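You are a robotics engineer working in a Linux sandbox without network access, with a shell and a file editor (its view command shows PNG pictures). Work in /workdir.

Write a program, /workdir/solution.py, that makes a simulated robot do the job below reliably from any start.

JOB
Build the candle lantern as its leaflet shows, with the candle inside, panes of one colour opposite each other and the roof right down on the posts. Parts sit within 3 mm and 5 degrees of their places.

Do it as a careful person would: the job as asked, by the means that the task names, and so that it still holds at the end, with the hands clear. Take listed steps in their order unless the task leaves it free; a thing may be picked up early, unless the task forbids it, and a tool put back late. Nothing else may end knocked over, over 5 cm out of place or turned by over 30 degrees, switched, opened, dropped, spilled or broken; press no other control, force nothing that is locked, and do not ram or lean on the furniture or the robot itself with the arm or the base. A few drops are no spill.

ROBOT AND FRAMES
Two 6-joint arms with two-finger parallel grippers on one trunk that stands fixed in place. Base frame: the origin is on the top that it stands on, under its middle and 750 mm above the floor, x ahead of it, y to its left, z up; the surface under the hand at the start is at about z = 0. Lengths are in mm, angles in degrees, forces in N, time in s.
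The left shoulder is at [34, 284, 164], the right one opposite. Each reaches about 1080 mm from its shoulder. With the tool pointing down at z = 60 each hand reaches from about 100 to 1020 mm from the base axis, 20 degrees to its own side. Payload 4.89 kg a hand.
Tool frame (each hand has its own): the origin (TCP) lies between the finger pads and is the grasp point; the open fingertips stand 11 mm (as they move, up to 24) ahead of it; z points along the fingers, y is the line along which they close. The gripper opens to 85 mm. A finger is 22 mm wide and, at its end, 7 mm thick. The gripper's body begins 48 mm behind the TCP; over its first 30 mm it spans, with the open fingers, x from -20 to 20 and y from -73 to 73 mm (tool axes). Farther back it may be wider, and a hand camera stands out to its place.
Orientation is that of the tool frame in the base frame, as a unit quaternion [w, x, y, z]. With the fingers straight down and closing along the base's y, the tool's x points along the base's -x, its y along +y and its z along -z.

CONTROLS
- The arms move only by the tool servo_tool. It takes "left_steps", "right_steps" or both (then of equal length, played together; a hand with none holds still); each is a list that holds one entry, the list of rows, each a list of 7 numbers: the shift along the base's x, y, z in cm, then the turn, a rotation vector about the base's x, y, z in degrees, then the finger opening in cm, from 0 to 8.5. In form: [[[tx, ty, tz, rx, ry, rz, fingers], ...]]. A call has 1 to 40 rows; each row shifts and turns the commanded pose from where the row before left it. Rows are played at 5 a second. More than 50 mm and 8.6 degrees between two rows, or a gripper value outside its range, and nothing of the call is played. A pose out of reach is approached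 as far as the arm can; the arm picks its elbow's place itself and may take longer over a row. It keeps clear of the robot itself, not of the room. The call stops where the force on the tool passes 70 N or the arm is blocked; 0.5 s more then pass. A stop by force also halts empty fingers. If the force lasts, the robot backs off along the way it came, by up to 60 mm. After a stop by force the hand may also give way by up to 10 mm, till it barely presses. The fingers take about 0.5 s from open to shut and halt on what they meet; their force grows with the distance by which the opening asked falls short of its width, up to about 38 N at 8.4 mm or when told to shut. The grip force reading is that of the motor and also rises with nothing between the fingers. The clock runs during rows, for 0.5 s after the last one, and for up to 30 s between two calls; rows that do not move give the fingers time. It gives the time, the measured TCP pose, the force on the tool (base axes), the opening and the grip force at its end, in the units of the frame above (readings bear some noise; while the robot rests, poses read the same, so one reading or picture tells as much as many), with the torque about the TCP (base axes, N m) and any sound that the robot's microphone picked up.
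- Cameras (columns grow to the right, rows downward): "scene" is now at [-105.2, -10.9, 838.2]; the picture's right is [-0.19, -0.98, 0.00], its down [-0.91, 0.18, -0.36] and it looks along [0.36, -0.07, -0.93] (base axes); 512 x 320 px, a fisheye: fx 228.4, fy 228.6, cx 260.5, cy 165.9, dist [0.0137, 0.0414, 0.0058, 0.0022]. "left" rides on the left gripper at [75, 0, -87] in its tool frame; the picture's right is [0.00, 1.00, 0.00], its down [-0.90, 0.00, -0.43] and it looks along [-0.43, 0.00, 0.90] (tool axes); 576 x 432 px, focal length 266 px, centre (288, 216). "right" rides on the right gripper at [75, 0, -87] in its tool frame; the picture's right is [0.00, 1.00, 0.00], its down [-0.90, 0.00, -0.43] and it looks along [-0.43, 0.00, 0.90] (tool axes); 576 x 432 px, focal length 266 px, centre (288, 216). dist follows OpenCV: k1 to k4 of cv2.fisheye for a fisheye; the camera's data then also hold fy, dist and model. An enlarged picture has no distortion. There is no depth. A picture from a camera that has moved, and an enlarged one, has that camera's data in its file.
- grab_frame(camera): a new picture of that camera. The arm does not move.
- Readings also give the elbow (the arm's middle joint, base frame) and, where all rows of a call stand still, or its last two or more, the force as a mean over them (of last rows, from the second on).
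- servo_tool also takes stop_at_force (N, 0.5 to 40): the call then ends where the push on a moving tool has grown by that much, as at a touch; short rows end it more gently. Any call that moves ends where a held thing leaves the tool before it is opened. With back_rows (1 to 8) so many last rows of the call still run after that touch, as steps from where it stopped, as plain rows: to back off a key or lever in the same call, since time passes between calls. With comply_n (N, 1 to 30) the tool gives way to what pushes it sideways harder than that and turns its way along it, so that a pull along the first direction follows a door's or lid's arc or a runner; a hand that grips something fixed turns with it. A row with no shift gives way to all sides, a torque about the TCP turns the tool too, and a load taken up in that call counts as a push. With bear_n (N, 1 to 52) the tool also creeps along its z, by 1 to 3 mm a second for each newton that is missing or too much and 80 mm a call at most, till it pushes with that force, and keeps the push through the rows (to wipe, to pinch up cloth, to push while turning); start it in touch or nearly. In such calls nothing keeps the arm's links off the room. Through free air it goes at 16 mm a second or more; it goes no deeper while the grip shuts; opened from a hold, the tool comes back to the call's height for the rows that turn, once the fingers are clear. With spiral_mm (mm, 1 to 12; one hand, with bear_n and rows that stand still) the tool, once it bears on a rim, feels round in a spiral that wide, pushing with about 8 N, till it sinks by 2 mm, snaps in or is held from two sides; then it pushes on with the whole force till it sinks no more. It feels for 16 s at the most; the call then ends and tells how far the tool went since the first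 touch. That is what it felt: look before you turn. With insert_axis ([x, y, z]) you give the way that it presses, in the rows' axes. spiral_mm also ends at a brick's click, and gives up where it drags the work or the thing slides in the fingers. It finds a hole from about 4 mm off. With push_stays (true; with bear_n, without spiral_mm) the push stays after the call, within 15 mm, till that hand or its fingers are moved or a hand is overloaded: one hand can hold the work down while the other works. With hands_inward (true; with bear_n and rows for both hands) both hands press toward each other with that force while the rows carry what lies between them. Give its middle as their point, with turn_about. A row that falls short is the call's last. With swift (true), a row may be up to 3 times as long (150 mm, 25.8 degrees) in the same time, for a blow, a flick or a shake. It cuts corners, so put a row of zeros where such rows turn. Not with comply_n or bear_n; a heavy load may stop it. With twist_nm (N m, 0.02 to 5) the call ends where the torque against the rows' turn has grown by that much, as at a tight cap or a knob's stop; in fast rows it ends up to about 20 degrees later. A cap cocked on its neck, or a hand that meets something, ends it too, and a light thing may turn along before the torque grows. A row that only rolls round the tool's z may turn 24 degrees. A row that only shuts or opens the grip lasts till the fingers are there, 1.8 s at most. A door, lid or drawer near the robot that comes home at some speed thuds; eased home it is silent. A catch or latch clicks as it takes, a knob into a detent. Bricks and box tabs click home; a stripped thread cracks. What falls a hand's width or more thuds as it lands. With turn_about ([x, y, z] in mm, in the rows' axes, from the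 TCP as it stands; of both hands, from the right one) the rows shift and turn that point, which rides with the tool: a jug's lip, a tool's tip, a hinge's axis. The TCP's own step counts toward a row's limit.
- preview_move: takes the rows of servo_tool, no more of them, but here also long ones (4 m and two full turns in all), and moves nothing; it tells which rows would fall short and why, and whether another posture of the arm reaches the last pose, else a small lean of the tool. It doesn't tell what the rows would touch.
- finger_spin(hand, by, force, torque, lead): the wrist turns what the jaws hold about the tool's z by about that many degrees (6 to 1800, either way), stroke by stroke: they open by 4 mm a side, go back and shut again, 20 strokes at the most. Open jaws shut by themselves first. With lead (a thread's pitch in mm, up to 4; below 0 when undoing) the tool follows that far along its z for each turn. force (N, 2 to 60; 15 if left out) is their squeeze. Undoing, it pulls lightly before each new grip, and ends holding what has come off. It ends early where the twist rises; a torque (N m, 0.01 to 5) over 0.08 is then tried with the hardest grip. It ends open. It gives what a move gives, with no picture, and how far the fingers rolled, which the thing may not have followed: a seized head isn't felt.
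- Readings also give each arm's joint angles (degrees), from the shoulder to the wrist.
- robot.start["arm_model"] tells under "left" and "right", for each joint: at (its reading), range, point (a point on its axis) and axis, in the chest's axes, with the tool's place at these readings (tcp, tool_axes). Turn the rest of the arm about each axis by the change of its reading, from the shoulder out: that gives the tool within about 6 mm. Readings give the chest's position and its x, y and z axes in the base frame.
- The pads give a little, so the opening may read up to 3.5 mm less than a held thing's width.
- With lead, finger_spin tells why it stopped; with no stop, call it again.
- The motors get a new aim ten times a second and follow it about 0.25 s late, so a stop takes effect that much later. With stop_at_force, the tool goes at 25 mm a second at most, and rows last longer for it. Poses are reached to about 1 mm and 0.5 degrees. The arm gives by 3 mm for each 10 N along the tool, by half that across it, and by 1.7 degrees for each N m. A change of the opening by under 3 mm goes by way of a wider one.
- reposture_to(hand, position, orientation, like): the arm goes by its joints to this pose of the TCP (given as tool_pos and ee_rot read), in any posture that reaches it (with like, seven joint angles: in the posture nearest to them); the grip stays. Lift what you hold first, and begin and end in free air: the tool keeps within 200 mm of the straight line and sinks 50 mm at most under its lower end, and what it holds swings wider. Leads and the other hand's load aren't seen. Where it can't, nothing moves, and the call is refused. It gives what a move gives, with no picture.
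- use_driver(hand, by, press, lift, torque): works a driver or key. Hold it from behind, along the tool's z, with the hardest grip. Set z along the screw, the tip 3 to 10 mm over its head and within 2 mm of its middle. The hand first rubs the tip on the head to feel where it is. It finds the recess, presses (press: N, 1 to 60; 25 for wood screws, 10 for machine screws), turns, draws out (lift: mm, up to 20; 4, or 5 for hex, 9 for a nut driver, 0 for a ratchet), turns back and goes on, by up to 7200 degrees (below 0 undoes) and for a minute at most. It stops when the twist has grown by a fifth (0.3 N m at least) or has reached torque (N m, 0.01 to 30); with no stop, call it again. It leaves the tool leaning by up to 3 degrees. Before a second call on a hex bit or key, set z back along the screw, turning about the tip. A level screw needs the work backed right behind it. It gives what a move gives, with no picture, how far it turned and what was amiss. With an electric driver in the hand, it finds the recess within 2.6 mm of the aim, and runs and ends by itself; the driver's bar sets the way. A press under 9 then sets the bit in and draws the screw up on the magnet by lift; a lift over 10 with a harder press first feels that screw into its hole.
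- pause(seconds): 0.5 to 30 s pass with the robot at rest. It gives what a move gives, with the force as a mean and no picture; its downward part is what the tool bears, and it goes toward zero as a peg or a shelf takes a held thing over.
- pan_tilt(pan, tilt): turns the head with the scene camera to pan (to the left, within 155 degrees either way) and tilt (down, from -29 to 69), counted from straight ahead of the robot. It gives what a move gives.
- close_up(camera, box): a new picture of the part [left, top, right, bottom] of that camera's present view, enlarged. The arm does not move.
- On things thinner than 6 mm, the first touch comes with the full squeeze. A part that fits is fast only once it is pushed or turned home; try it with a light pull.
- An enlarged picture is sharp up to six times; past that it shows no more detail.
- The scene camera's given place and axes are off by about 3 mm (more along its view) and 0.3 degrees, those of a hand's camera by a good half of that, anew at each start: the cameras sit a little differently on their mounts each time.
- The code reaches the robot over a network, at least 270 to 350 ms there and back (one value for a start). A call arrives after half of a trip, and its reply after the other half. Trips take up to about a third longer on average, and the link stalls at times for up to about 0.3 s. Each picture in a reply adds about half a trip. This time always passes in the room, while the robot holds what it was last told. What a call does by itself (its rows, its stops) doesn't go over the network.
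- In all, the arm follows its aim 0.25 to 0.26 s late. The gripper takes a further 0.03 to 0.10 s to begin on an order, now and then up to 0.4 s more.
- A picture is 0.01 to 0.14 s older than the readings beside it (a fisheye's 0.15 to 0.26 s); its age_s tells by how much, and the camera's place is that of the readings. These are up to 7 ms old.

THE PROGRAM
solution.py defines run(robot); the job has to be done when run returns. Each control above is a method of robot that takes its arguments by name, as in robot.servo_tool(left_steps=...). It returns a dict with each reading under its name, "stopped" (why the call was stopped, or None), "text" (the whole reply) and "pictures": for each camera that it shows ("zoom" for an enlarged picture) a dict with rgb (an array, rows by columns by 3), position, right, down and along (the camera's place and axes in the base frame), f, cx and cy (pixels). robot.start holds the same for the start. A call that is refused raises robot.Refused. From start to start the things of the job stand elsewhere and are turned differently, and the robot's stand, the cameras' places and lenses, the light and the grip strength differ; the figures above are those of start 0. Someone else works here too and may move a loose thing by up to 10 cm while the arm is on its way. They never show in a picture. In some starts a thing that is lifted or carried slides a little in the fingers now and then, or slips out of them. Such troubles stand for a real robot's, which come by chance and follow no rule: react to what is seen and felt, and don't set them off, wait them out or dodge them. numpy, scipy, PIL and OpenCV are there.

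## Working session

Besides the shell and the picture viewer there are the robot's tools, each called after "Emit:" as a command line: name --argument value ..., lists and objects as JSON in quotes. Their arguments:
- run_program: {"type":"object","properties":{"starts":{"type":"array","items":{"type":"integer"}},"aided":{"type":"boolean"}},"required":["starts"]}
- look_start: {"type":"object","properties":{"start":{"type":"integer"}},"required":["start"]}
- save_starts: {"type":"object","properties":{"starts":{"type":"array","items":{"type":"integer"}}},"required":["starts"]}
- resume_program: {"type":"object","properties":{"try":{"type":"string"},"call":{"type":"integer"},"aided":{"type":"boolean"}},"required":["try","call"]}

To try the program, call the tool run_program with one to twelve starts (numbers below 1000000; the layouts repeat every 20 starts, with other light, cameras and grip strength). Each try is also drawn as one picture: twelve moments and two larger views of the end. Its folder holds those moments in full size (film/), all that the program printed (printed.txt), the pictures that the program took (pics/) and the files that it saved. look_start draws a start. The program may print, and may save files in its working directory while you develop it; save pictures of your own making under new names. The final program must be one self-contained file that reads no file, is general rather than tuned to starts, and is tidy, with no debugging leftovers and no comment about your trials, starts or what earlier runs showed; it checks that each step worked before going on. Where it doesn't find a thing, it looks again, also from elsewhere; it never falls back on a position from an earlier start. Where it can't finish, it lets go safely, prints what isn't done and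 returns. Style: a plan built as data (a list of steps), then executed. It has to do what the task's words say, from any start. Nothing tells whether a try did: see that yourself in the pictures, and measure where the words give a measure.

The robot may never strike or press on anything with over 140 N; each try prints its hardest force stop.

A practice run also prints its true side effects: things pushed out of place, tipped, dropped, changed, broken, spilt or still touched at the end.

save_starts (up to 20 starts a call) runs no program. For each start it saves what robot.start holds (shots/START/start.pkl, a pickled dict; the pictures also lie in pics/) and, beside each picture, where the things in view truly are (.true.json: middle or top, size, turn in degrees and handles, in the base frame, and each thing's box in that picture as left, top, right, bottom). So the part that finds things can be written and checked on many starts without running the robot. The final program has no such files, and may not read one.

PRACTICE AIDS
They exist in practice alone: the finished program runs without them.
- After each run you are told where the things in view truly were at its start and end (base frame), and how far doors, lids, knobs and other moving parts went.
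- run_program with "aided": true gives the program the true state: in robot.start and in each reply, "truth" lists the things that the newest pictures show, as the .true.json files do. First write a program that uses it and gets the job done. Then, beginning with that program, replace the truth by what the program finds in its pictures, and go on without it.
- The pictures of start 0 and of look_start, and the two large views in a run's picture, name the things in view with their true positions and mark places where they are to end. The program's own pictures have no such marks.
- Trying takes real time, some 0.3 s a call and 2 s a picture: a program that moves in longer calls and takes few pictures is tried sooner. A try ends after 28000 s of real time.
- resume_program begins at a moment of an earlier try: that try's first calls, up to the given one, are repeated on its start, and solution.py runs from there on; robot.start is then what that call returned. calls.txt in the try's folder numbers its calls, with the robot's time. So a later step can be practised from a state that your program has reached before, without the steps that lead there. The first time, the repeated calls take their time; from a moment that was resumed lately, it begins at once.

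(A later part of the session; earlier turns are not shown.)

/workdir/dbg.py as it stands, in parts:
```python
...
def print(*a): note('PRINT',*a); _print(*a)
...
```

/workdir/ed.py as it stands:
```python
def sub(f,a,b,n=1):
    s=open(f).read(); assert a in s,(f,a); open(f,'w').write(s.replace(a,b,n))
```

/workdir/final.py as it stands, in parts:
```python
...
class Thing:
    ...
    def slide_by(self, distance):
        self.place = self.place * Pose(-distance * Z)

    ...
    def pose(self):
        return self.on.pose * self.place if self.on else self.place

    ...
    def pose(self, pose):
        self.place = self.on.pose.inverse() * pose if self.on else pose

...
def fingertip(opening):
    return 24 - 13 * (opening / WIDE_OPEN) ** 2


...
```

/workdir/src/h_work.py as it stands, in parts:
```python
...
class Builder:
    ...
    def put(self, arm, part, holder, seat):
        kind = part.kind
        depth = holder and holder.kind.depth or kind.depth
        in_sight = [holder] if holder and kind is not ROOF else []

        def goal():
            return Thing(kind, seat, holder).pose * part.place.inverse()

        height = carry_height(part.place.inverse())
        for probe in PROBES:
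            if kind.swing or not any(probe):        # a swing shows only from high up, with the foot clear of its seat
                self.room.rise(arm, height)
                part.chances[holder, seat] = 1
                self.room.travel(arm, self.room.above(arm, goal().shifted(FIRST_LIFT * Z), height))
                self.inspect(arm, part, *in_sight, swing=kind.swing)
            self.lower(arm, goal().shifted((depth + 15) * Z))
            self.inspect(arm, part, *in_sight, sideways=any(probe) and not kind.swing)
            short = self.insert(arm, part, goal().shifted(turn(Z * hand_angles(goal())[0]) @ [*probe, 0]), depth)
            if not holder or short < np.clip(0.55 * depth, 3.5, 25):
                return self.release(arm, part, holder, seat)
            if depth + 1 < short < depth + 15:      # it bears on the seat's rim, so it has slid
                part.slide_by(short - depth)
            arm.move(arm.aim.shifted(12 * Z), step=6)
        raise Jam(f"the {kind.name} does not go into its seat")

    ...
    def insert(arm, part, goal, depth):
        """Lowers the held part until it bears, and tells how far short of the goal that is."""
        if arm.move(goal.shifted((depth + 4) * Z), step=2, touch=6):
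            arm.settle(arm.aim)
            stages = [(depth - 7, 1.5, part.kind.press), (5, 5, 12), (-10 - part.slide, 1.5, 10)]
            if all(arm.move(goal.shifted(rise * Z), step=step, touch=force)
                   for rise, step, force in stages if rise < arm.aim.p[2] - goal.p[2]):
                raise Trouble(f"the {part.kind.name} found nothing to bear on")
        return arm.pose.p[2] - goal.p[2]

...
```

```bash
cd /workdir; cat src/g_eyes.py src/b_kit.py; cat t71.py t79.py
```

```text
# ---------------------------------------------------------------- keeping track of the things

# So much of a thing's outline has to be where it should be: to find it, to follow it, to follow it in the hand,
# and to feel for a lost pane, which shows little from afar.
SEEN, SURE, HELD, GLIMPSED = 0.65, 0.55, 0.45, 0.35
BEYOND_DOUBT = 0.75         # the same, to take something for a pane that may lie anyhow
# Stances to look over the table from, one after the other: heading towards the other arm, reach, height, lean.
LOOKOUTS = [(0, 404, 430, 28), (-12, 400, 400, 0), (-35, 400, 430, 28), (0, 440, 500, 40)]
# Close views of one point from several sides: yaws to choose from, distance, offset in the picture.
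MOUNT_VIEWS = [((0, 15, -15), 270, 0), ((75, 60, 45, 90, 30), 270, 0.25), ((-75, -60, -45, -90, -30), 270, 0.25),
               ((0, 15, -15), 250, -0.35)]
SEARCH_VIEWS = [((0, 15, -15, 30, -30), 290, 0), ((75, 60, 45, 90, 30), 320, 0.55),
                ((75, 60, 45, 90, 30), 320, -0.5), ((0, 15, -15, 30, -30), 310, -0.45)]


def on_table(thing, span):
    """Spans for the fit of a thing that can only slide and turn where it stands; a roof may sit high on the posts."""
    return [span, span, 4 if thing.kind is ROOF and thing.on else 0, 0, 0, 0 if thing.kind is CANDLE else span]


def merit(found):
    return found.support * min(1, len(found.edges.points) / 24) if found.edges else 0


class Eyes:
    """Keeps the room's things where the cameras show them."""

    def __init__(self, room):
        self.room, self.robot = room, room.robot

    def look(self, arm, *things):
        """A view from the hand, enlarged on these things."""
        if not things:
            return View(self.robot.grab_frame(camera=arm.name)["pictures"][arm.name], arm)
        whole = View(self.robot.start["pictures"][arm.name], arm)
        corners = [thing.corners for thing in self.room.things if thing in things or thing.on in things]
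        pixels = np.clip(whole.project(np.vstack(corners)), 0, whole.size)
        half = whole.size / 2 * np.clip(((np.ptp(pixels, axis=0) + 40) / whole.size).max(), 0.4, 1)
        middle = np.clip((pixels.min(0) + pixels.max(0)) / 2, half, whole.size - half)
        frame = [int(value) for value in (*(middle - half), *(middle + half))]
        return View(self.robot.close_up(camera=arm.name, box=frame)["pictures"]["zoom"], arm)

    def overview(self):
        """The middle of the head camera's view, which shows the table."""
        return View(self.robot.close_up(camera="scene", box=[156, 50, 356, 250])["pictures"]["zoom"])

    def survey(self, wanted):
        """Finds what stands on the table, looking from more and more places until the wanted things are found."""
        room, chart = self.room, Chart()
        self.robot.pan_tilt(pan=0, tilt=69)
        for lookout in LOOKOUTS:
            room.spread(*lookout)
            held = [room.held(arm) for arm in room.arms if room.held(arm)]
            for view in [self.look(arm) for arm in room.arms] + [self.overview()]:
                chart.add(view, room.arms, held)
            if lookout is LOOKOUTS[0] and not room.things:
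                room.sides = [side * max(side * y, side * chart.open_to(side * 400, side))
                              for y, side in zip(room.sides, (-1, 1))]
            missing = [thing for thing in room.kit if not thing.on and not self.locate(thing, chart) and wanted(thing)]
            if not missing and self.tell_colours(chart):
                return
        raise Trouble(f"cannot find the {missing[0].kind.name}" if missing else "cannot tell the panes' colours")

    def locate(self, thing, chart):
        """Puts the thing where the chart's views show it, and tells whether they do."""
        kept, room = thing.place, self.room
        others = [other for other in room.things if other is not thing and not other.on]

        def seen_at(holder, place, span):
            thing.on, thing.place = holder, place
            if not holder and any(other.distance(thing.middle) < 0 for other in others):
                return Fit(place)
            fits = [fit(view, room.things, thing, on_table(thing, span)) for view, *_ in chart.views]
            return max(fits, key=lambda one: merit(one) + 0.25 * (merit(one) > SEEN and bool(one.edges.view.hand)))

        guesses = [(holder, seat, 5, chance) for (holder, seat), chance in thing.chances.items() if holder and not kept]
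        if thing.kind not in (POST, PANE):
            # Of the turns that look alike, only the one nearest to its last keeps a holder's seats told apart.
            signs, symmetry = signs_of(thing, room.kit), thing.kind.symmetry
            yaws = wrap(np.arange(0, symmetry, 6), symmetry) + (kept.yaw if kept else 0)
            guesses += [(None, pose, 12, score) for pose, score in chart.places(signs, yaws, kept and (kept.p, 140))]
            if kept:
                guesses += [(None, kept, 4, score + 0.05) for _, score in chart.places(signs, yaws[:1], (kept.p, 8), 1)]
        sights = [(seen_at(holder, place, span), score, holder, place) for holder, place, span, score in guesses]
        least = GLIMPSED if thing.kind is PANE else SEEN
        sights = [(merit(found) + score, holder, place if holder else found.pose)
                  for found, score, holder, place in sights if merit(found) > least and score > 0.4]
        _, thing.on, thing.place = max(sights, key=lambda sight: sight[0], default=(0, None, kept))
        if kept and length(thing.place.p - kept.p) < 10 and angle_between(thing.place, kept) < 7:
            thing.place = kept      # from afar this is no move, and it may have been measured from close by
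        return bool(sights)

    def tell_colours(self, chart):
        """The two warmer of the panes are the amber ones. Tells whether the colours are known."""
        panes = [thing for thing in self.room.kit if thing.kind is PANE]
        if not panes[0].colour:
            warmth = np.array([chart.warmth(pane) for pane in panes])
            if not np.diff(np.sort(warmth))[1] > 0.2 or np.isnan(warmth).any():
                return False
            for pane, value in zip(panes, warmth):
                pane.colour = "amber" if value > np.median(warmth) else "blue"
        return True

    def track(self, view, thing):
        """Measures anew where the thing stands."""
        near, far = (fit(view, self.room.things, thing, on_table(thing, span)) for span in (2, 11))
        found = far if far.support > near.support + 0.08 else near
        if found.support < SURE:
            raise Trouble(f"the {thing.kind.name} is not where it was")
        thing.pose = found.pose

    def confirm(self, view, thing):
        """Makes sure, from too close to measure well, that the thing has stayed where it was."""
        found = fit(view, self.room.things, thing, on_table(thing, 2))
        if found.support < 0.3 or length((found.pose.p - thing.pose.p)[:2]) > 3.5:
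            raise Trouble(f"the {thing.kind.name} has moved")

    def follow_slide(self, view, part, swing=0):
        """Measures how far the held part has slid down in the fingers since it was taken, and how it has swung."""
        arm, kept, fits, flat = part.on, part.place, [], part.kind is ROOF
        pivot = Pose(arm.pose.p, part.pose.R)
        for slide in range(0, 37, 6):
            part.slide_by(slide - part.slide)
            fits.append(fit(view, self.room.things, part, [2 * flat, 0, 3.5, 0, swing, 0], pivot, ends=not flat))
        part.place = kept
        scores = np.array([one.contrast - 0.02 * angle_between(one.pose, part.pose) for one in fits])
        # What shows through a pane may be clearer than its own end, so there the shortest likely slide counts.
        found = fits[np.argmax(scores >= scores.max() * (0.65 if part.kind is PANE else 1))]
        if found.support > HELD:
            hold = found.pose.inverse() * arm.pose
            slide = hold.p[2] - part.taken
            part.place = Pose(kept.inverse().p, hold.R).at_height(part.taken + slide * (slide > 1.5)).inverse()

    def follow_shift(self, view, part):
        """Measures how far the held part has shifted along the fingers' pads."""
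        found = fit(view, self.room.things, part, [5, 0, 0, 0, 0, 0], ends=part.kind is PANE)
        if found.support > HELD and length(found.pose.p - part.pose.p) > 1:
            part.pose = found.pose

    def views_round(self, arm, point, sides, *things):
        """Views of a point from these sides, as far as there is room; enlarged on these things."""
        views = []
        for yaws, distance, offset in sides:
            target = CAMERA_MOUNT(unit(np.array([offset, -0.12, 1])) * distance)
            options = []
            for (i, yaw), (j, lean) in itertools.product(enumerate(yaws), enumerate((15, 5, 25, 35))):
                pose = hand_pose(point, yaw, lean) * Pose(-target)
                cost = 2 * i + 3 * j + 0.03 * abs(arm.stance(pose)[1] - 420)
                options.append([Leg(arm, [pose], hand_balls(WIDE_OPEN), cost)])
            for leg in self.room.arrange(options) or []:
                self.room.travel(arm, leg.poses[0])
                views.append(self.look(arm, *things))
        return views

    def seek(self, pane):
        """Looks from close by for a lost pane. It may have dropped into a seat, or lie or lean anyhow."""
        room, views = self.room, []
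        for arm in sorted(room.arms, key=lambda arm: length(arm.foot - pane.last_seen)):
            if len(views) < 3:
                views += self.views_round(arm, [*pane.last_seen[:2], 28], SEARCH_VIEWS)
        seats = [Thing(PANE, seat, holder) for holder, seat in pane.chances]
        others = [thing for thing in room.things if thing is not pane]
        poses = views and likely_panes(views, others, pane.colour, pane.last_seen) + [seat.pose for seat in seats]
        fits = [fit_freely(views, others, Thing(PANE, pose, colour=pane.colour)) for pose in poses]
        fits = [found for found in fits if found.support > BEYOND_DOUBT
                and all(length(other.middle - Thing(PANE, found.pose).middle) > 12 for other in others)]
        if fits:
            fallen = Thing(FALLEN_PANE, max(fits, key=lambda found: found.support).pose)
            seen = next((seat for seat in seats if length(seat.middle - fallen.middle) < 10), fallen)
            pane.kind, pane.place, pane.on = seen.kind, seen.place, seen.on
        if not pane.found:
            raise Trouble("cannot find the pane")

    def follow_swivel(self, view, pane):
        """Measures how far a pane that is held by its edges has swivelled between the fingertips."""
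        pivot = pane.pose * upright(0, 0, pane.taken, 90)
        found = fit(view, self.room.things, pane, [3, 0, 0, 0, 18, 0], pivot)
        if found.support > HELD:
            pane.pose = found.pose

    def calibrate(self, arm):
        """Finds how the camera sits on the hand, if it can view the base from several sides."""
        room, base = self.room, self.room.base
        views = self.views_round(arm, base.pose(28 * Z), MOUNT_VIEWS, base)
        if len(views) < 3:
            return
        for spans in ([10, 10, 5, 0, 0, 6], on_table(base, 2)):
            for view in views:
                view.camera = view.tool * arm.mount
            fits = [fit(view, room.things, base, spans) for view in views]
            fits = [found for found in fits if found.support > SURE]
            if len(fits) < 3:
                raise Trouble("the base is not where it was")
            arm.mount, base.place = adjust_mount(CAMERA_MOUNT, fits)
        arm.calibrated = True
# ---------------------------------------------------------------- the kit

QUARTERS = [upright(0, 0, 0, yaw) for yaw in (0, 90, 180, 270)]
BLOCK_SOCKETS = [quarter * upright(30, 30, 9) for quarter in QUARTERS]
RACK_SLOTS = [upright(0, y, 8) for y in (-72, -24, 24, 72)]
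RECESS = upright(0, 0, 23)
BASE_SOCKETS = [quarter * upright(40, 40, 9) for quarter in QUARTERS]
GROOVES = [quarter * upright(0, 40, 28) for quarter in QUARTERS]
POST_TOPS = upright(0, 0, 120)


def rectangle(long, wide, z, at=(0, 0)):
    return [(at[0] + i * long / 2, at[1] + j * wide / 2, z) for i, j in ((1, 1), (-1, 1), (-1, -1), (1, -1))]


def circle(diameter, z):
    return [(diameter / 2 * np.cos(a), diameter / 2 * np.sin(a), z) for a in np.radians(range(0, 360, 15))]


class Solid:
    """A convex piece of one stuff, given by rings of corners."""

    def __init__(self, stuff, *rings):
        self.stuff, self.corners = stuff, np.vstack(rings).astype(float)
        self.planes = np.unique(ConvexHull(self.corners).equations.round(4), axis=0)


def box(stuff, long, wide, low, high, at=(0, 0)):
    return Solid(stuff, rectangle(long, wide, low, at), rectangle(long, wide, high, at))


@dataclass(eq=False)
class Kind:
    """A sort of thing. Its origin is the middle of its foot."""
    name: str
    size: tuple
    symmetry: int               # it looks the same after a turn by this angle
    solids: list = ()
    signs: dict = None          # for each tint, points of it that show the tint ("no ..." for those that don't)
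    grip_height: float = 0      # of the grasp point above the foot
    width: float = 0            # between the fingers
    opening: float = 0          # of the fingers round it
    depth: float = 0            # how far a part travels inside its seat in the lantern, or in this holder
    rises: tuple = (0,)         # by how much higher it may be gripped
    most_lean: int = 32         # of the hand that grips it
    press: float = 14           # N, with which it is tried at its seat's rim
    swing: float = 0            # by how much it may swing between the pads when its foot meets something

    def balls(self):
        """Rows of x, y, z and radius, in its own axes, that about fill it."""
        size = np.array(self.size, float)
        radius = max(10, size.min() / 2)
        lines = [np.linspace(-half, half, 1 + int(np.ceil(half / radius)))
                 for half in np.maximum(size / 2 - radius * 0.7, 0)]
        return np.array([[x, y, z + size[2] / 2, radius] for x, y, z in itertools.product(*lines)])


def border(long, wide, z):
    """Points along the sides of a rectangle."""
    return [(i * long / 2, j * wide / 2, z) for k in (-0.7, 0, 0.7) for i, j in ((k, 1), (k, -1), (1, k), (-1, k))]


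BASE = Kind("base", (116, 116, 28), 90,
            [box("slate", 116, 116, 0, 27.4)] + [box("hole", 13.8, 13.8, 27.4, 27.5, seat.p) for seat in BASE_SOCKETS],
            {"slate": border(104, 104, 28), "no slate": border(140, 140, 28), "spot": rectangle(80, 80, 28)})
BLOCK = Kind("post block", (104, 104, 28), 90,
             [box("wood", 104.5, 104.5, 0, 28)] + [box("hole", 13.8, 13.8, 28, 28.1, seat.p) for seat in BLOCK_SOCKETS],
             {"wood": border(92, 92, 28), "no wood": border(128, 128, 28)}, depth=19)
RACK = Kind("pane rack", (92, 192, 26), 180,
            [box("wood", 92.5, 193, 0, 26.2)] + [box("hole", 72, 4.4, 26.2, 26.3, seat.p) for seat in RACK_SLOTS],
            {"wood": border(80, 180, 28) + border(80, 90, 28), "no wood": border(116, 216, 28)}, depth=18)
CANDLE = Kind("candle", (40, 40, 55), 30,
              [Solid("wax", circle(37, 0), circle(40, 1.5), circle(40, 54.5), circle(39, 55))],
              {"wax": circle(28, 55)[::3], "no wax": circle(60, 55)[::3]},
              grip_height=38, width=40, opening=62, depth=5, most_lean=48)
POST = Kind("post", (18, 18, 119), 90,
            [Solid("dark", rectangle(11.8, 11.8, 0), rectangle(12.5, 12.5, 19)), box("dark", 8, 8, 19, 119)]
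            + [Solid("dark", *(rectangle(side, side, z, quarter([5.5, 5.5, 0])) for side, z in
                               ((7, 19), (7, 115), (4, 119)))) for quarter in QUARTERS],
            {"dark": [(0, 0, 46), (0, 0, 101)]}, grip_height=100, width=18, opening=36, depth=19, press=10, swing=5)
PANE = Kind("pane", (70, 3, 96), 180, [box("glass", 70, 3, 0, 96)], {},
            grip_height=84, width=3, opening=20, depth=100, rises=(0, 15), press=8)
FALLEN_PANE = replace(PANE, name="fallen pane", width=70, opening=81, depth=10)     # it is held by its edges
END_OVER_END = Pose(PANE.size[2] * Z, turn(180 * X))
ROOF = Kind("roof", (107, 107, 64), 90,
            [Solid("copper", rectangle(106.5, 106.5, 0), rectangle(106.5, 106.5, 11), rectangle(30, 30, 40)),
             box("copper", 26, 26, 40, 64)],
            {"copper": border(90, 90, 14) + rectangle(50, 50, 28), "no copper": border(128, 128, 14)},
            grip_height=65, width=26, opening=50, depth=8)


@dataclass(eq=False)
class Thing:
    kind: Kind
    place: Pose = None          # in the axes of what carries it; None until it is found
    on: object = None           # another thing or an arm; None for the table
    colour: str = ""
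    taken: float = 0            # how high above its foot the fingers shut on it
    chances: dict = field(default_factory=dict)     # that it is in this holder and seat, should it get lost
    last_seen: object = None    # where its middle was when it got lost

    def hold_in(self, arm, place):
        self.on, self.place, self.taken = arm, place, place.inverse().p[2]

    def slide_by(self, distance):
        self.place = self.place * Pose(-distance * Z)

    def lose(self):
        self.last_seen, self.on, self.place = self.middle, None, None

    @property
    def found(self):
        return self.place is not None and getattr(self.on, "found", True)

    @property
    def pose(self):
        return self.on.pose * self.place if self.on else self.place

    @pose.setter
    def pose(self, pose):
        self.place = self.on.pose.inverse() * pose if self.on else pose

    @property
    def slide(self):
        return self.place.inverse().p[2] - self.taken

    @property
    def middle(self):
        return self.pose(Z * self.kind.size[2] / 2)

    @property
    def corners(self):
        long, wide, high = self.kind.size
        return self.pose(rectangle(long, wide, 0) + rectangle(long, wide, high))

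    def distance(self, points):
        """From the box round the thing."""
        beyond = np.abs((points - self.middle) @ self.pose.R) - np.array(self.kind.size) / 2
        return length(np.maximum(beyond, 0)) + np.minimum(beyond.max(-1), 0)


exec(open('fallen_dev.py').read())
from multiprocessing import Pool
TN={'candle':'lantern candle','roof':'lantern roof','post':'lantern post','pane':'lantern pane'}
def one(run):
    out=[]
    try: L=load(run)
    except Exception: return out
    place=None
    for l in L:
        if l['tag'] not in('lift','put') or not l.get('truth'):
            place=None; continue
        try: T=things_of(l)
        except Exception: continue
        E=[e for e in l['things'] if e[0] in KINDS]
        H=[t for t,e in zip(T,E) if e[4]=='arm']
        if not H: continue
        part=H[0]; view=view_of(l); arm=FakeArm(); arm.pose=Pose(*l['tool'])
        if l['tag']=='lift': place=arm.pose.inverse()*part.pose
        if place is None: continue
        lean=hand_angles(arm.pose)[1]
        part.hold_in(arm,place)
        c=[u for u in l['truth'] if u['name']==TN[part.kind.name]]
        if not c: continue
        u=min(c,key=lambda u:length(u['centre']-part.middle)); true=(part.middle-u['centre'])[2]
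        if length((part.middle-u['centre'])[:2])>15: continue
        if abs(lean)<4 and true<4: continue
        e=Eyes.__new__(Eyes); e.room=FakeArm(); e.room.things=T
        e.follow_slide(view,part)
        out.append((l['run'],l['i'],l['tag'],part.kind.name,round(lean),round(true,1),round(part.slide,1)))
    return out
with Pool(4) as p: R=sum(p.map(one,sorted(glob.glob(sys.argv[1]))),[])
print(len(R))
for r in R:
    if abs(r[-1]-r[-2])>3 or (r[-2]>4 and r[4]): print(*r)
import collections
print(collections.Counter((r[3],r[4]) for r in R))
# how often would the look after the first lift see a slide that is not there, if the part sat up to 2 mm aside
exec(open('t71.py').read().replace("if abs(lean)<4 and true<4: continue","if part.kind is not PANE or true>4: continue").split('print(len(R))')[0])
import collections
print(collections.Counter((r[2],r[-1]>10) for r in R)); print([r for r in R if r[-1]>10][:20])
```

```bash
cd /workdir; cat src/i_plan.py src/d_arm.py; head -30 src/a_geom.py; cat dbg.py
```

```text
# ---------------------------------------------------------------- the plan

@dataclass
class Step:
    text: str
    kind: Kind
    seats: list             # in the base's axes; any free one will do
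    colour: str = ""


PLAN = [Step("candle into the round recess", CANDLE, [RECESS]),
        *(Step(f"post {n} into a corner socket", POST, BASE_SOCKETS) for n in (1, 2, 3, 4)),
        *(Step(f"amber pane {n} between the posts", PANE, GROOVES[0::2], "amber") for n in (1, 2)),
        *(Step(f"blue pane {n} between the posts", PANE, GROOVES[1::2], "blue") for n in (1, 2)),
        Step("roof down on the posts", ROOF, [POST_TOPS])]


def run(robot):
    builder, steps = Builder(robot), list(PLAN)
    try:
        while steps:
            builder.carry_out(steps[0])
            steps.pop(0)
        print("The lantern is built.")
    except Trouble as trouble:
        print(f"Giving up, as {trouble}. Not done: " + "; ".join(step.text for step in steps))
    builder.withdraw()

# ---------------------------------------------------------------- the arms

UPPER_ARM, FOREARM, WRIST_OFFSET, WRIST_LINK, HAND_LENGTH = 425, 392, 134, 100, 242
# Balls along each link (count, radius): column, shoulder, upper arm, elbow, forearm, three wrist links.
LINKS = [(3, 66), (3, 60), (10, 50), (4, 60), (10, 42), (4, 42), (4, 42), (5, 42)]
LINK_OF_BALL = np.repeat(np.arange(len(LINKS)), [count for count, _ in LINKS])
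SHOULDER, UPPER, FORE, WRIST, HAND = 1, 2, 4, 6, 8


def hand_balls(opening):
    """Rows of x, y, z and radius in the tool's axes: fingers, body and camera."""
    half, tip = opening / 2, fingertip(opening)
    finger = [(x, half + 4 + k, tip - 5 - 14 * k, 5 + k) for k in range(3) for x in (-6, 6)]
    finger += [(0, half + 18, tip - 48, 13), (0, half / 2 + 40, -55, 15), (0, 48, -76, 19), (0, 18, -72, 24)]
    mirrored = [(x, -y, z, radius) for x, y, z, radius in finger]
    return np.array(finger + mirrored + [(80, 0, -98, 30), (48, 0, -108, 24)], float)


def in_reach(robot, paths):
    """Whether the robot itself finds that its arms can take these poses, one after the other."""
    rows = {f"{arm.name}_steps": [arm.rows(poses)] for arm, poses in paths.items()}
    try:
        return "every row is in reach" in robot.preview_move(**rows)["text"]
    except robot.Refused:
        return False


class Arm:
    """One arm: its readings, where its links are for a pose of the tool, and its moves."""

    def __init__(self, robot, name):
        self.robot, self.name = robot, name
        self.side = 1 if name == "left" else -1
        self.foot = np.add(robot.start["chest position"], robot.start["arm_model"][name]["point"][0])
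        self.read(robot.start)
        self.aim, self.opening = self.pose, WIDE_OPEN
        self.mount, self.calibrated, self.in_doubt = CAMERA_MOUNT, False, False

    def read(self, reply):
        w, *xyz = reply[f"{self.name}_ee_rot"]
        self.pose = Pose(reply[f"{self.name}_tool_pos"], Rotation.from_quat([*xyz, w]).as_matrix())
        self.width = reply[f"{self.name}_grip_width"]

    def bearing(self, wrist):
        """Heading (radians) and reach of the arm with its wrist at this offset from the foot."""
        reach = np.sqrt(np.maximum(wrist[..., 0] ** 2 + wrist[..., 1] ** 2 - WRIST_OFFSET ** 2, 1))
        return np.arctan2(wrist[..., 1], wrist[..., 0]) + self.side * np.arctan2(WRIST_OFFSET, reach), reach

    def balls(self, poses, carried):
        """Centres (pose, ball, 3), radii and links of balls that cover the arm, and which poses it can take."""
        p, R = np.array([pose.p for pose in poses]), np.array([pose.R for pose in poses])
        along = R[:, :, 2]
        wrist = p - HAND_LENGTH * along - self.foot
        heading, reach = self.bearing(wrist)
        ahead = np.stack([np.cos(heading), np.sin(heading), 0 * heading], -1)
        inward = -self.side * np.cross(Z, ahead)
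        link = unit(np.cross(along, np.cross(Z, ahead)))
        end = wrist - WRIST_LINK * link - WRIST_OFFSET * inward
        span = length(end)
        pitch = np.arctan2(end[:, 2], (end * ahead).sum(-1)) + np.arccos(
            np.clip((UPPER_ARM ** 2 + span ** 2 - FOREARM ** 2) / (2 * UPPER_ARM * span), -1, 1))
        elbow = UPPER_ARM * (np.cos(pitch)[:, None] * ahead + np.sin(pitch)[:, None] * Z)
        possible = ((reach > 50) & (span > 130) & (span < 800) & (np.abs(heading) < 2.8)
                    & ((R[:, :, 0] * link).sum(-1) < 0.96) & (np.abs((along * inward).sum(-1)) < 0.9))
        ends = [(0 * end - 100 * Z, 0 * end + 15 * Z), (60 * inward, 150 * inward),
                (138 * inward - elbow * 0.05, 138 * inward + elbow), (elbow + 147 * inward, elbow + 15 * inward),
                (elbow + 7 * inward, end + 7 * inward), (end + 7 * inward, end + WRIST_OFFSET * inward),
                (wrist - 115 * link, wrist + 10 * link), (wrist - 15 * along, wrist + 135 * along)]
        links = [self.foot + np.linspace(a, b, count, axis=1) for (a, b), (count, _) in zip(ends, LINKS)]
        centres = np.concatenate(links + [p[:, None] + carried[:, :3] @ R.transpose(0, 2, 1)], 1)
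        radii = np.append([LINKS[k][1] for k in LINK_OF_BALL], carried[:, 3])
        return centres, radii, np.append(LINK_OF_BALL, [HAND] * len(carried)), possible

    def stance(self, pose):
        """Heading, reach, height, and the hand's yaw (from the heading), lean and roll."""
        heading, reach = self.bearing(pose(-HAND_LENGTH * Z) - self.foot)
        yaw, lean, roll = hand_angles(pose)
        return np.array([np.degrees(heading), reach, pose.p[2], wrap(yaw - np.degrees(heading)), lean, roll])

    def pose_in(self, stance):
        heading, reach, height, yaw, lean, roll = stance
        wrist = upright(*self.foot, heading)([reach, -self.side * WRIST_OFFSET, 0])
        pose = hand_pose(wrist, heading + yaw, lean, roll)
        return Pose(pose(HAND_LENGTH * Z), pose.R).at_height(height)

    def path(self, start, way, step=40.0, swing=7.5):
        """Poses through the way: straight over short stretches, else swinging round the foot."""
        poses = []
        for goal in way:
            first, last = self.stance(start), self.stance(goal)
            straight = length((goal.p - start.p)[:2]) < 80

            def between(share):
                pose = self.pose_in(first + share * (last - first))
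                return Pose(start.p + share * (goal.p - start.p), pose.R) if straight else pose

            samples = [between(share) for share in np.linspace(0, 1, 7)]
            need = max(max(length(b.p - a.p) / step, angle_between(a, b) / swing)
                       for a, b in zip(samples, samples[1:]))
            count = max(1, int(np.ceil(6 * need)))
            poses += [between(k / count) for k in range(1, count)] + [goal]
            start = goal
        return poses

    def rows(self, poses):
        return [[float(value) for value in (*(b.p - a.p) / 10, *turn_vector(b.R @ a.R.T), self.opening / 10)]
                for a, b in zip([self.aim] + poses, poses)]

    def reaches(self, way):
        return in_reach(self.robot, {self: self.path(self.aim, way, 80, 15)})

    def move(self, *way, step=40.0, rest=0, touch=None):
        """Goes the way. With touch (N) it tells whether it got through; any other stop is trouble."""
        poses = self.path(self.aim, way, step)
        poses += [poses[-1] if poses else self.aim] * rest
        options = {"stop_at_force": touch} if touch else {}
        for first in range(0, len(poses), 40):
            stretch = poses[first:first + 40]
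            reply = self.robot.servo_tool(**{f"{self.name}_steps": [self.rows(stretch)]}, **options)
            self.read(reply)
            if touch and "as much as was asked" in (reply["stopped"] or ""):
                played = self.path(self.aim, stretch, 0.5)
                self.aim = min(played, key=lambda pose: length(pose.p - self.pose.p))
                return False
            self.aim = stretch[-1]
            if reply["stopped"] or length(self.pose.p - self.aim.p) > 15:
                self.aim = self.pose
                raise Trouble(f"the {self.name} arm stopped short: {reply['stopped'] or 'out of reach'}")
        return True

    def settle(self, goal, step=40.0):
        """Goes to the goal and makes up for what the readings still lack."""
        self.move(goal, step=step, rest=3)
        for _ in range(2):
            if (length((self.pose([0 * Z, 90 * Z]) - goal([0 * Z, 90 * Z])) / [0.6, 0.6, 1.2]) < 1).all():
                break
            self.aim = self.pose
            self.move(goal, rest=2)

    def set_fingers(self, opening):
        self.opening = opening
        self.move(rest=3)

"""Builds the candle lantern as its leaflet shows: candle, four posts, amber panes, blue panes, roof.

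The kit is found in the cameras' pictures, roughly by its colours and then exactly by its outlines. For each step
of PLAN an arm, a hold and a clear way are chosen. The part is taken, looked at in the fingers, felt into its seat
and looked at again. After any trouble the table is surveyed anew and the step is repeated. A pane that has fallen
is lifted by its edges and passed to the other hand.
"""
import heapq
import itertools
from contextlib import contextmanager
from dataclasses import dataclass, field, replace
from functools import cache

import cv2
import numpy as np
from scipy.optimize import least_squares
from scipy.spatial import ConvexHull
from scipy.spatial.transform import Rotation

# ---------------------------------------------------------------- frames (mm, degrees)

X, Y, Z = np.eye(3)
DOWN = np.diag([-1.0, 1.0, -1.0])


class Trouble(Exception):
    """A step did not go as it should; it may be tried again."""


def turn(vector):


# ======== debug layer ========
import pickle, time, traceback
LOG=[]; NOTES=[]; CTX={'tag':'','room':None,'step':''}
TN={'lantern base':BASE,'post block':BLOCK,'pane block':RACK,'lantern candle':CANDLE,'lantern roof':ROOF,'lantern post':POST,'lantern pane':PANE}
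def note(*a):
    s=' '.join(str(np.round(x,1)) if isinstance(x,(np.ndarray,float)) else str(x) for x in a)
    NOTES.append(f"[{len(LOG)-1} t={CTX.get('t',0):.0f}] "+s)
class Spy:
    def __init__(s,r): s.r=r; s.start=r.start; s.Refused=r.Refused
    def __getattr__(s,n):
        f=getattr(s.r,n)
        def call(**k):
            rep=f(**k); CTX['t']=rep.get('t',CTX.get('t',0))
            if n in('grab_frame','close_up'):
                room=CTX['room']; pic=list(rep['pictures'].values())[0]
                h={a.name:a for a in room.arms}.get(k['camera'])
                d={q:v for q,v in pic.items() if q!='rgb'}; d['png']=cv2.imencode('.png',pic['rgb'])[1]
                things=[(t.kind.name,t.colour,t.pose.p,t.pose.R,'arm' if isinstance(t.on,Arm) else t.on and t.on.kind.name) for t in room.things]
                LOG.append(dict(tag=CTX['tag'],step=CTX['step'],hand=h and h.name,tool=h and (h.pose.p,h.pose.R),width=h and h.width,pic=d,truth=rep.get('truth',[]),things=things,
                    arms=[(a.pose.p,a.pose.R) for a in room.arms],mount=h and (h.mount.p,h.mount.R),keys=list(rep)[:40] if len(LOG)<4 else None))
            elif n=='servo_tool' and rep['stopped'] and 'as much as was asked' not in rep['stopped']: note('STOPPED',rep['stopped'][:150])
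            elif n=='preview_move' and 'every row is in reach' not in rep['text']: note('REFUSED',list(k),len(list(k.values())[0][0]),rep['text'][:260].replace('\n',' '))
            return rep
        return call
def true_of(t):
    c=[u for u in LOG[-1]['truth'] if TN.get(u['name']) is (PANE if t.kind is FALLEN_PANE else t.kind)] if LOG else []
    return min(c,key=lambda u:length(u['centre']-t.middle)) if c else None
def err(t,R=np.eye(3)):
    u=true_of(t)
    return 'unseen' if u is None else f"{np.round((t.middle-u['centre'])@R,1)} yaw {wrap(t.pose.yaw-u['yaw'],t.kind.symmetry)*(t.kind is not CANDLE):.1f} tilt {u['tilt']}"
def wrap_method(cls,name,before=None,after=None,static=False):
    f=getattr(cls,name)
    def g(*a,**k):
        old=CTX['tag']
        if before: before(*a,**k)
        try: r=f(*a,**k)
        finally: CTX['tag']=old
        if after: after(r,*a,**k)
        return r
    setattr(cls,name,staticmethod(g) if static else g)
def tag(s):
    def b(*a,**k): CTX['tag']=s
    return b
_fit=fit; FITS=[]
def fit(*a,**k):
    r=_fit(*a,**k); FITS.append(r); del FITS[:-7]; return r
wrap_method(Eyes,'survey',tag('survey'),lambda r,s,*a:note('survey',np.array(s.room.sides),[(t.kind.name[-4:],np.round(t.pose.p[:2]).tolist(),round(t.pose.yaw)) for t in s.room.things if not t.on],[t.colour[:1] for t in s.room.kit if t.kind is PANE]))
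wrap_method(Eyes,'calibrate',tag('cal'),lambda r,s,arm:note('cal',arm.name,(CAMERA_MOUNT.inverse()*arm.mount).p,[round(float(f.support),2) for f in FITS[-4:]],err(s.room.base)))
_track=Eyes.track
def track(s,view,t):
    p=t.place
    try: _track(s,view,t)
    finally: note(' track',CTX['tag'],t.kind.name[-5:],[round(float(f.support),2) for f in FITS[-2:]],len(FITS[-1].edges.points) if FITS[-1].edges else 0,'moved',float(length(t.place.p-p.p)),'err',err(t,turn(Z*hand_angles(view.tool)[0])))
Eyes.track=track
_confirm=Eyes.confirm
def confirm(s,view,t):
    try: _confirm(s,view,t)
    finally: note(' confirm',t.kind.name[-5:],round(float(FITS[-1].support),2),float(length(FITS[-1].pose.p-t.pose.p)))
Eyes.confirm=confirm
def _wrapslide(name):
    f0=getattr(Eyes,name)
    def slide(s,view,t,*a):
        u=true_of(t); R=view.tool.R; e0=u and (u['centre']-t.middle)@R; p=t.pose.p; f0(s,view,t,*a)
        F=FITS[-7:] if name=='follow_slide' else FITS[-1:]
        f=next(o for o in F if o.contrast>=(.65 if t.kind is PANE else 1)*max(q.contrast for q in F))
        note(' slide'+'L'*(CTX['tag']=='lift'),t.kind.name,'lean',round(hand_angles(view.tool)[1]),'true',e0,'tilt',u and u['tilt'],'fit',((f.pose.p-p)@R)[::2],round(float(f.support),2),'used',((t.pose.p-p)@R)[::2],'w',t.on.width)
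    setattr(Eyes,name,slide)
_wrapslide('follow_slide'); _wrapslide('follow_shift')
def b_take(s,arm,part,place,hold):
    CTX['tag']='take'; note('TAKE',part.kind.name,arm.name,part.pose.p[:2],np.round(hand_angles(Thing(part.kind,place,part.on).pose*hold)),'h',hold.p[2])
wrap_method(Builder,'take',b_take)
wrap_method(Builder,'put',tag('put'))
wrap_method(Builder,'lift',tag('lift'))
wrap_method(Builder,'check',tag('check'),lambda r,s,arm,part:note(' check',part.kind.name,round(float(FITS[-1].support),2),FITS[-1].pose.p-part.pose.p,'err',err(part)))
wrap_method(Builder,'insert',None,lambda r,arm,part,goal,depth:note(' insert' if r<np.clip(.55*depth,3.5,25) else ' JAM',part.kind.name,(arm.pose.p-goal.p)@turn(Z*hand_angles(goal)[0]),arm.force),static=True)
def tilt_of(t): return round(float(np.degrees(np.arccos(abs(t.pose.R[2,2])))))
wrap_method(Eyes,'seek',tag('seek'),lambda r,s,p:note(' seek',p.kind.name,p.on and p.on.kind.name,p.middle,tilt_of(p),'err',err(p)))
wrap_method(Eyes,'follow_swivel',None,lambda r,s,v,p:note(' BEST swivel',round(float(FITS[-1].support),2),'err',err(p)))
wrap_method(Builder,'pick_up',tag('pick'),lambda r,s,p:note(' picked',p.on and (p.on.name,p.on.width,np.round(hand_angles(p.on.pose)),np.round(p.place.inverse().p,1),round(np.degrees(np.arccos(-p.place.R[2,2]))))))
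wrap_method(Builder,'hand_over',tag('over'),lambda r,s,p,seats:note(' passed',p.on.name,p.on.width))
def b_step(s,step): CTX['step']=step.text
wrap_method(Builder,'carry_out',b_step)
_read=Arm.read
def read(s,reply): _read(s,reply); s.force=np.array(reply.get(f"{s.name}_mean force", reply[f"{s.name}_force"]))
Arm.read=read
_init=Room.__init__
def init(s,robot): _init(s,robot); CTX['room']=s
Room.__init__=init
_print=print
def print(*a): note('PRINT',*a); _print(*a)
_run=run
def run(robot):
    try: _run(Spy(robot))
    except Exception: note(traceback.format_exc()); _print(traceback.format_exc()[-600:])
    finally:
        note('cpu',time.process_time())
        pickle.dump(LOG,open('log.pkl','wb')); open('notes.txt','w').write('\n'.join(NOTES)+'\n')
```

```bash
cd /workdir; ls runs | tail -8; grep -n "slide\|JAM\|insert\|PRINT\|TAKE\|passed" runs/061_start304/notes.txt | cut -c1-190 | head -30; cat t72.py
```

```text
056_start338
057_start326
058_start326
059_start326
060_start326
061_start304
061_start329
061_start339
4:[8 t=64] TAKE candle right [ 236.2 -192.4] [-6. -0.  0.] h 38.0
8:[12 t=89]  slideL candle lean 0 true [ 0.  -0.2 -0.2] tilt 0 fit [-0.  -0.6] 1.0 used [0. 0.] w 39.6
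10:[13 t=99]  slide candle lean 0 true [ 0.3 -0.2  0.1] tilt 0 fit [-0.  -0.5] 0.8 used [0. 0.] w 39.6
12:[14 t=110]  slide candle lean 0 true [-0.1 -0.4  0.2] tilt 0 fit [-0.  -0.3] 0.9 used [-0. -0.] w 39.6
14:[14 t=118]  insert candle [ 0.   0.2 -0.2] [-0.7 -0.3  2.3]
17:[15 t=130] TAKE post left [362.4 133.8] [24. -0.  0.] h 100.0
21:[19 t=153]  slideL post lean 0 true [ 0.7  0.4 -0.1] tilt 0 fit [-0.  -0.6] 1.0 used [-0. -0.] w 18.2
22:[20 t=159]  slide post lean 0 true [1.2 0.2 0.3] tilt 0 fit [ 0.5 -0.4] 1.0 used [ 0.5 -0. ] w 18.2
24:[21 t=170]  slide post lean -1 true [ 0.5 -0.4 -0. ] tilt 0 fit [-0.  -0.5] 1.0 used [0. 0.] w 18.2
26:[21 t=180]  insert post [ 0.6 -0.4 -0. ] [-0.7 -0.1  0.3]
29:[22 t=188] TAKE post left [420.2 158. ] [24. -0.  0.] h 100.0
33:[26 t=209]  slideL post lean 0 true [-1.   0.  -0.5] tilt 0 fit [-0.  -1.7] 1.0 used [0. 0.] w 17.6
35:[27 t=220]  slide post lean 0 true [-0.7  0.2  0. ] tilt 0 fit [-0.3 -1.6] 1.0 used [-0.3 -0. ] w 17.6
37:[28 t=230]  slide post lean 0 true [-0.3  0.2  2.1] tilt 0 fit [-0.   0.4] 1.0 used [0. 0.] w 17.6
39:[28 t=240]  JAM post [ 1.4 -1.  18.8] [ 0.  -0.4 -0.2]
40:[29 t=245]  slide post lean 0 true [ 0.  -0.3  2. ] tilt 1 fit [1.7 0.2] 1.0 used [ 1.7 -0. ] w 17.6
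42:[30 t=255]  slide post lean -1 true [-0.2  0.4  1.6] tilt 0 fit [0.  0.1] 1.0 used [0. 0.] w 17.6
44:[30 t=268]  insert post [-0.6  0.5  2.2] [-1.2 -2.4  1.5]
47:[31 t=275] TAKE post left [389.1  78.5] [24. -0.  0.] h 100.0
51:[35 t=299]  slideL post lean 0 true [0.4 0.2 0. ] tilt 0 fit [-0.  -1.1] 1.0 used [-0. -0.] w 18.2
53:[36 t=309]  slide post lean 0 true [ 0.7 -0.  -0.4] tilt 0 fit [-0.3 -0.6] 1.0 used [-0.3 -0. ] w 18.2
55:[37 t=317]  slide post lean 0 true [ 0.5  0.  -0.4] tilt 0 fit [ 0.  -0.7] 1.0 used [0. 0.] w 18.2
57:[37 t=330]  insert post [ 0.5  0.5 -0.3] [ 0.4 -0.8  0.4]
60:[38 t=344] TAKE post right [444.6 103.4] [24. -0.  0.] h 100.0
64:[42 t=367]  slideL post lean 0 true [-0.4  0.2 -0.1] tilt 0 fit [-0.  -1.7] 1.0 used [0. 0.] w 18.0
65:[43 t=374]  slide post lean 0 true [-0.6 -0.5  4.7] tilt 0 fit [-0.8  3.9] 1.0 used [-0.8  3.9] w 18.0
67:[44 t=384]  slide post lean 0 true [-0.7 -0.5  1.4] tilt 0 fit [ 0.  -0.3] 0.8 used [ 0.  -0.3] w 18.0
69:[44 t=396]  insert post [-0.2 -0.3  1.6] [-1.  -1.1 -0.2]
72:[45 t=403] TAKE pane right [ 331.3 -301.7] [84. -0.  0.] h 84.0
76:[49 t=429]  slideL pane lean 0 true [ 0.4 -0.1  0.2] tilt 0 fit [ 0.  -0.5] 1.0 used [0. 0.] w 2.6
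exec(open('fallen_dev.py').read())
ims=[]
for run,i in eval(sys.argv[1]):
    L=load('runs/'+run)
    i0=max(l['i'] for l in L[:i+1] if l['tag']=='lift')
    def held(l):
        T=things_of(l); return T,[t for t,e in zip(T,l['things']) if e[4]=='arm'][0]
    place=Pose(*L[i0]['tool']).inverse()*held(L[i0])[1].pose
    l=L[i]; T,part=held(l); arm=FakeArm(); arm.pose=Pose(*l['tool']); part.hold_in(arm,place); view=view_of(l)
    im=np.clip(255*(rgb(l)/255)**.7,0,255).astype(np.uint8)
    for ends in (True,False):
        o=[]
        for s in range(0,37,6):
            part.slide_by(s-part.slide); f=fit(view,T,part,[0,0,3.5,0,0,0],Pose(arm.pose.p,part.pose.R),ends=ends)
            o.append((round((f.pose.inverse()*arm.pose).p[2]-part.taken),round(float(f.support),2),round(float(f.contrast),2)))
            if ends and s in(0,12) and f.edges:
                for p in view.project(f.pose(f.edges.points)): cv2.circle(im,tuple(p.astype(int)),1,(255,0,0) if s else (0,255,0),-1)
        print(run,i,ends,o)
    ims.append(im)
sheet(ims,2)
```

```bash
cd /workdir; grep -n "slide\|JAM\|insert\|PRINT\|TAKE\|passed" runs/061_start304/notes.txt | cut -c1-170 | sed -n 31,56p; sed -n '/^def fit(/,/^def /p' src/c_edges.py; grep -n "def fingertip" -A6 src/*.py
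```

```text
77:[49 t=438] PRINT amber pane 1 between the posts: DROP
79:[56 t=470] PRINT amber pane 1 between the posts: cannot find the pane
81:[59 t=483] TAKE pane right [ 331.8 -299.8] [84. -0.  0.] h 84.0
85:[63 t=510]  slideL pane lean 0 true [-0.7 -0.4  0.3] tilt 0 fit [ 0.1 14.5] 1.0 used [ 0.1 14.5] w 2.7
86:[64 t=522]  slide pane lean 0 true [-1.7 -0.  -0.6] tilt 0 fit [-0.  -1.1] 0.5 used [-0. -0.] w 2.7
88:[65 t=527]  slide pane lean 0 true [-1.   0.2  0.1] tilt 0 fit [-0.  -1.2] 0.5 used [0. 0.] w 2.7
90:[65 t=544]  insert pane [-0.1 -0.  -0.2] [0.1 1.1 0.7]
93:[66 t=551] TAKE pane right [ 474.9 -315.5] [84. -0.  0.] h 84.0
97:[70 t=577]  slideL pane lean 0 true [-0.5 -0.   0.1] tilt 0 fit [-0.  -0.5] 1.0 used [0. 0.] w 2.7
98:[70 t=586] PRINT amber pane 2 between the posts: DROP
100:[76 t=620] PRINT amber pane 2 between the posts: cannot find the pane
102:[79 t=632] TAKE pane right [ 474.6 -315.6] [84. -0.  0.] h 84.0
106:[82 t=658] PRINT amber pane 2 between the posts: the fingers missed the pane
108:[88 t=692] PRINT amber pane 2 between the posts: cannot find the pane
110:[91 t=705] TAKE pane right [ 474.4 -315.8] [84. -0.  0.] h 84.0
114:[94 t=732] PRINT amber pane 2 between the posts: the fingers missed the pane
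121:[102 t=805] PRINT amber pane 2 between the posts: the right arm stopped short: stopped in row 6 (right hand): the held thing left the tool; the commanded pose is now 
128:[112 t=903]  passed left 2.9
129:[113 t=910]  slide pane lean 0 true [-1.5  0.3  2.5] tilt 178 fit [-0. 40.] 1.0 used [-0. 40.] w 2.9
131:[114 t=915]  slide pane lean 0 true [ -1.2   0.3 -37.5] tilt 178 fit [ -0.  -33.7] 0.0 used [0. 0.] w 2.9
133:[114 t=926]  JAM pane [ 0.4  0.4 60. ] [0.6 0.1 0. ]
134:[115 t=934]  slide pane lean 0 true [ -2.8  -0.3 -38.7] tilt 172 fit [-2.8  0. ] 0.0 used [0. 0.] w 2.9
136:[115 t=947]  JAM pane [-0.5 -0.9 52.3] [ 0.1  0.8 -0.2]
137:[116 t=956]  slide pane lean 0 true [ -5.5  -0.4 -40.3] tilt 161 fit [ 5.2 -0. ] 0.5 used [5.2 0. ] w 3.2
139:[116 t=967]  JAM pane [ 1.6 -1.2 52.3] [ 0.4 -0.2  1.2]
140:[117 t=976]  slide pane lean 0 true [-11.7  -0.1 -41.2] tilt 157 fit [5.7 0. ] 0.5 used [ 5.7 -0. ] w 2.7
def fit(view, things, subject, spans, pivot=None, ends=False):
    """Lays a thing's outline on a view, by shifts and turns of up to spans in the pivot's axes."""
    kept, start = subject.place, subject.pose
    pivot = pivot or start
    axes = np.diag(np.array(spans, float))[np.nonzero(spans)]

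    def pose_at(shares):
        return pivot.nudged(shares @ axes) * pivot.inverse() * start

    shares, scales, stride = np.zeros(len(axes)), np.ones(len(axes)), np.inf
    while True:
        subject.place = kept * start.inverse() * pose_at(shares)
        edges = Edges(view, things, subject, ends)
        subject.place = kept
        if len(edges.points) < (2 if ends else 12):
            return Fit(start)
        if stride <= 1.5:
            break
        pixels = view.project(pose_at(shares)(edges.points))
        drifts = np.array([view.project(pose_at(shares + axis)(edges.points)) - pixels for axis in np.diag(scales)])
        reaches = np.maximum(length(drifts).max(1), 1)
        stride = max(1, (np.prod(2 * reaches) * max(len(pixels), 30) / 150000) ** (1 / len(axes)))
        counts = np.ceil(reaches / stride).astype(int)
        grid = np.array(list(itertools.product(*(np.linspace(-1, 1, 2 * count + 1) for count in counts))))
        steps = view.steps(edges, pixels + np.tensordot(grid, drifts, 1), max(1, round(0.5 * stride)))
        trials = shares + grid * scales
        scores = np.tanh(np.maximum(steps, -0.5) / 2.5) @ edges.shares - 0.08 * (trials ** 2).sum(1)
        shares = np.clip(trials[scores.argmax()], -2, 2)
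        scales *= np.minimum(1.3 / counts, 0.7)
    worth = np.sqrt(edges.shares * min(len(edges.shares), 4 if ends else 100))
    for reach in (3.0, 2.0):
        edges.match(pose_at(shares), reach)
        shares = least_squares(lambda x: np.append(edges.misses(pose_at(x)) * edges.weights * worth, x), shares,
                               bounds=(-2.5, 2.5), loss="soft_l1", f_scale=0.7, xtol=1e-3).x
    pose = pose_at(shares)
    shares = edges.shares * (np.abs(edges.misses(pose)) < 1.5)
    return Fit(pose, (edges.weights > 0.5) @ shares, np.tanh(edges.strengths / 2.5) @ shares, edges)


def fit_freely(views, others, subject):
src/c_edges.py:18:def fingertip(opening):
src/c_edges.py-19-    return 24 - 13 * (opening / WIDE_OPEN) ** 2
src/c_edges.py-20-
src/c_edges.py-21-
src/c_edges.py-22-def gripper(opening):
src/c_edges.py-23-    """The gripper's shape, in the tool's axes."""
src/c_edges.py-24-    half, tip = opening / 2, fingertip(opening)
```

```bash
cd /workdir; python3 - <<'E'
from ed import sub
sub('src/g_eyes.py',"""        for slide in range(0, 37, 6):
""","""        overlap = part.kind.size[2] - part.taken + fingertip(part.kind.width)
        for slide in np.arange(0, overlap - 7, 6):
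""")
sub('src/h_work.py',"""            if depth + 1 < short < depth + 15:      # it bears on the seat's rim, so it has slid
                part.slide_by(short - depth)
""","""            if abs(short - depth) > 1 and -2 - part.slide < short - depth < 15:
                part.slide_by(short - depth)        # it bears on the seat's rim, which tells how far it has slid
""")
sub('src/h_work.py',"""(depth - 7, 1.5, part.kind.press)""","""(depth - 7 - part.slide, 1.5, part.kind.press)""")
sub('dbg.py',"p=t.pose.p; f0(s,view,t,*a)","p=t.pose.p; FITS.clear(); f0(s,view,t,*a)")
E
./mk.sh; grep -h "JAM" runs/0[3-5]*/notes.txt | sed 's/\[[0-9]* t=[0-9]*\]//' | python3 -c "
import sys,re,collections
d=collections.defaultdict(list)
for l in sys.stdin:
    m=re.search(r'JAM (\w+) \[([^\]]*)\]',l)
    if m: d[m[1]].append(round(float(m[2].split()[2])))
for k,v in d.items(): print(k,sorted(collections.Counter(v).items()))
"; time timeout 500 python3 t71.py 'runs/0[2-5]*' | tail -32
```

```text
 1628 10229 83483 final.py
pane [(14, 1), (15, 1), (16, 3), (17, 2), (18, 3), (20, 1), (24, 1), (68, 1), (71, 1), (72, 2), (89, 1), (93, 4), (94, 6), (95, 1), (96, 8), (97, 4), (99, 7), (100, 4), (101, 1), (107, 1), (114, 1)]
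post [(16, 1), (17, 7), (18, 8), (19, 31), (20, 3), (21, 7)]
roof [(5, 1), (6, 2), (7, 1)]
candle [(5, 1), (9, 1)]
041_start252 27 put post 1 4.4 4.3
049_start202 38 put post -1 5.2 3.0
049_start202 39 put post -1 7.0 5.4
053_start304 20 put post -1 6.9 6.6
053_start304 59 put pane 1 5.2 1.9
054_start310 13 put candle 16 5.6 5.2
054_start310 14 put candle 16 5.6 4.9
054_start317 49 lift pane 24 19.5 20.0
054_start321 12 lift candle 32 24.7 22.5
054_start321 13 put candle 32 25.3 22.8
055_start321 13 put candle 31 21.2 17.1
055_start321 14 put candle 32 21.8 16.9
055_start321 15 put candle 32 21.7 16.8
055_start321 16 put candle 32 21.5 16.6
055_start321 56 put pane -8 23.2 14.2
055_start321 57 put pane -8 23.6 14.3
055_start321 58 put pane -8 22.8 16.0
055_start321 59 put pane -8 23.3 16.3
055_start330 13 put candle 16 22.6 24.0
055_start330 14 put candle 16 22.1 23.9
055_start336 22 lift candle 16 12.8 12.8
055_start336 65 put pane 8 13.5 14.3
055_start336 66 put pane 8 13.4 14.6
055_start336 93 put roof 24 6.4 6.5
055_start336 94 put roof 24 6.3 6.5
055_start337 13 put candle 8 19.9 21.5
055_start337 14 put candle 8 19.9 21.0
055_start337 50 put pane 24 14.6 14.2
055_start337 51 put pane 24 14.3 -0.0
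055_start337 52 put pane 24 14.6 14.3
055_start343 76 put roof -1 6.9 5.8
Counter({('pane', 0): 43, ('candle', 8): 32, ('pane', 8): 28, ('candle', 32): 26, ('post', 0): 26, ('pane', -8): 21, ('candle', 16): 16, ('pane', 24): 15, ('roof', 24): 13, ('roof', 16): 13, ('roof', 0): 11, ('candle', 0): 4, ('candle', 7): 4, ('pane', 1): 4, ('post', -1): 4, ('candle', 33): 2, ('roof', 25): 2, ('candle', 31): 2, ('pane', -32): 2, ('pane', -9): 2, ('roof', -1): 2, ('pane', -33): 1, ('pane', 7): 1, ('pane', -1): 1, ('pane', 9): 1, ('post', 1): 1})
real	0m23.181s
user	0m38.518s
sys	0m4.955s
```

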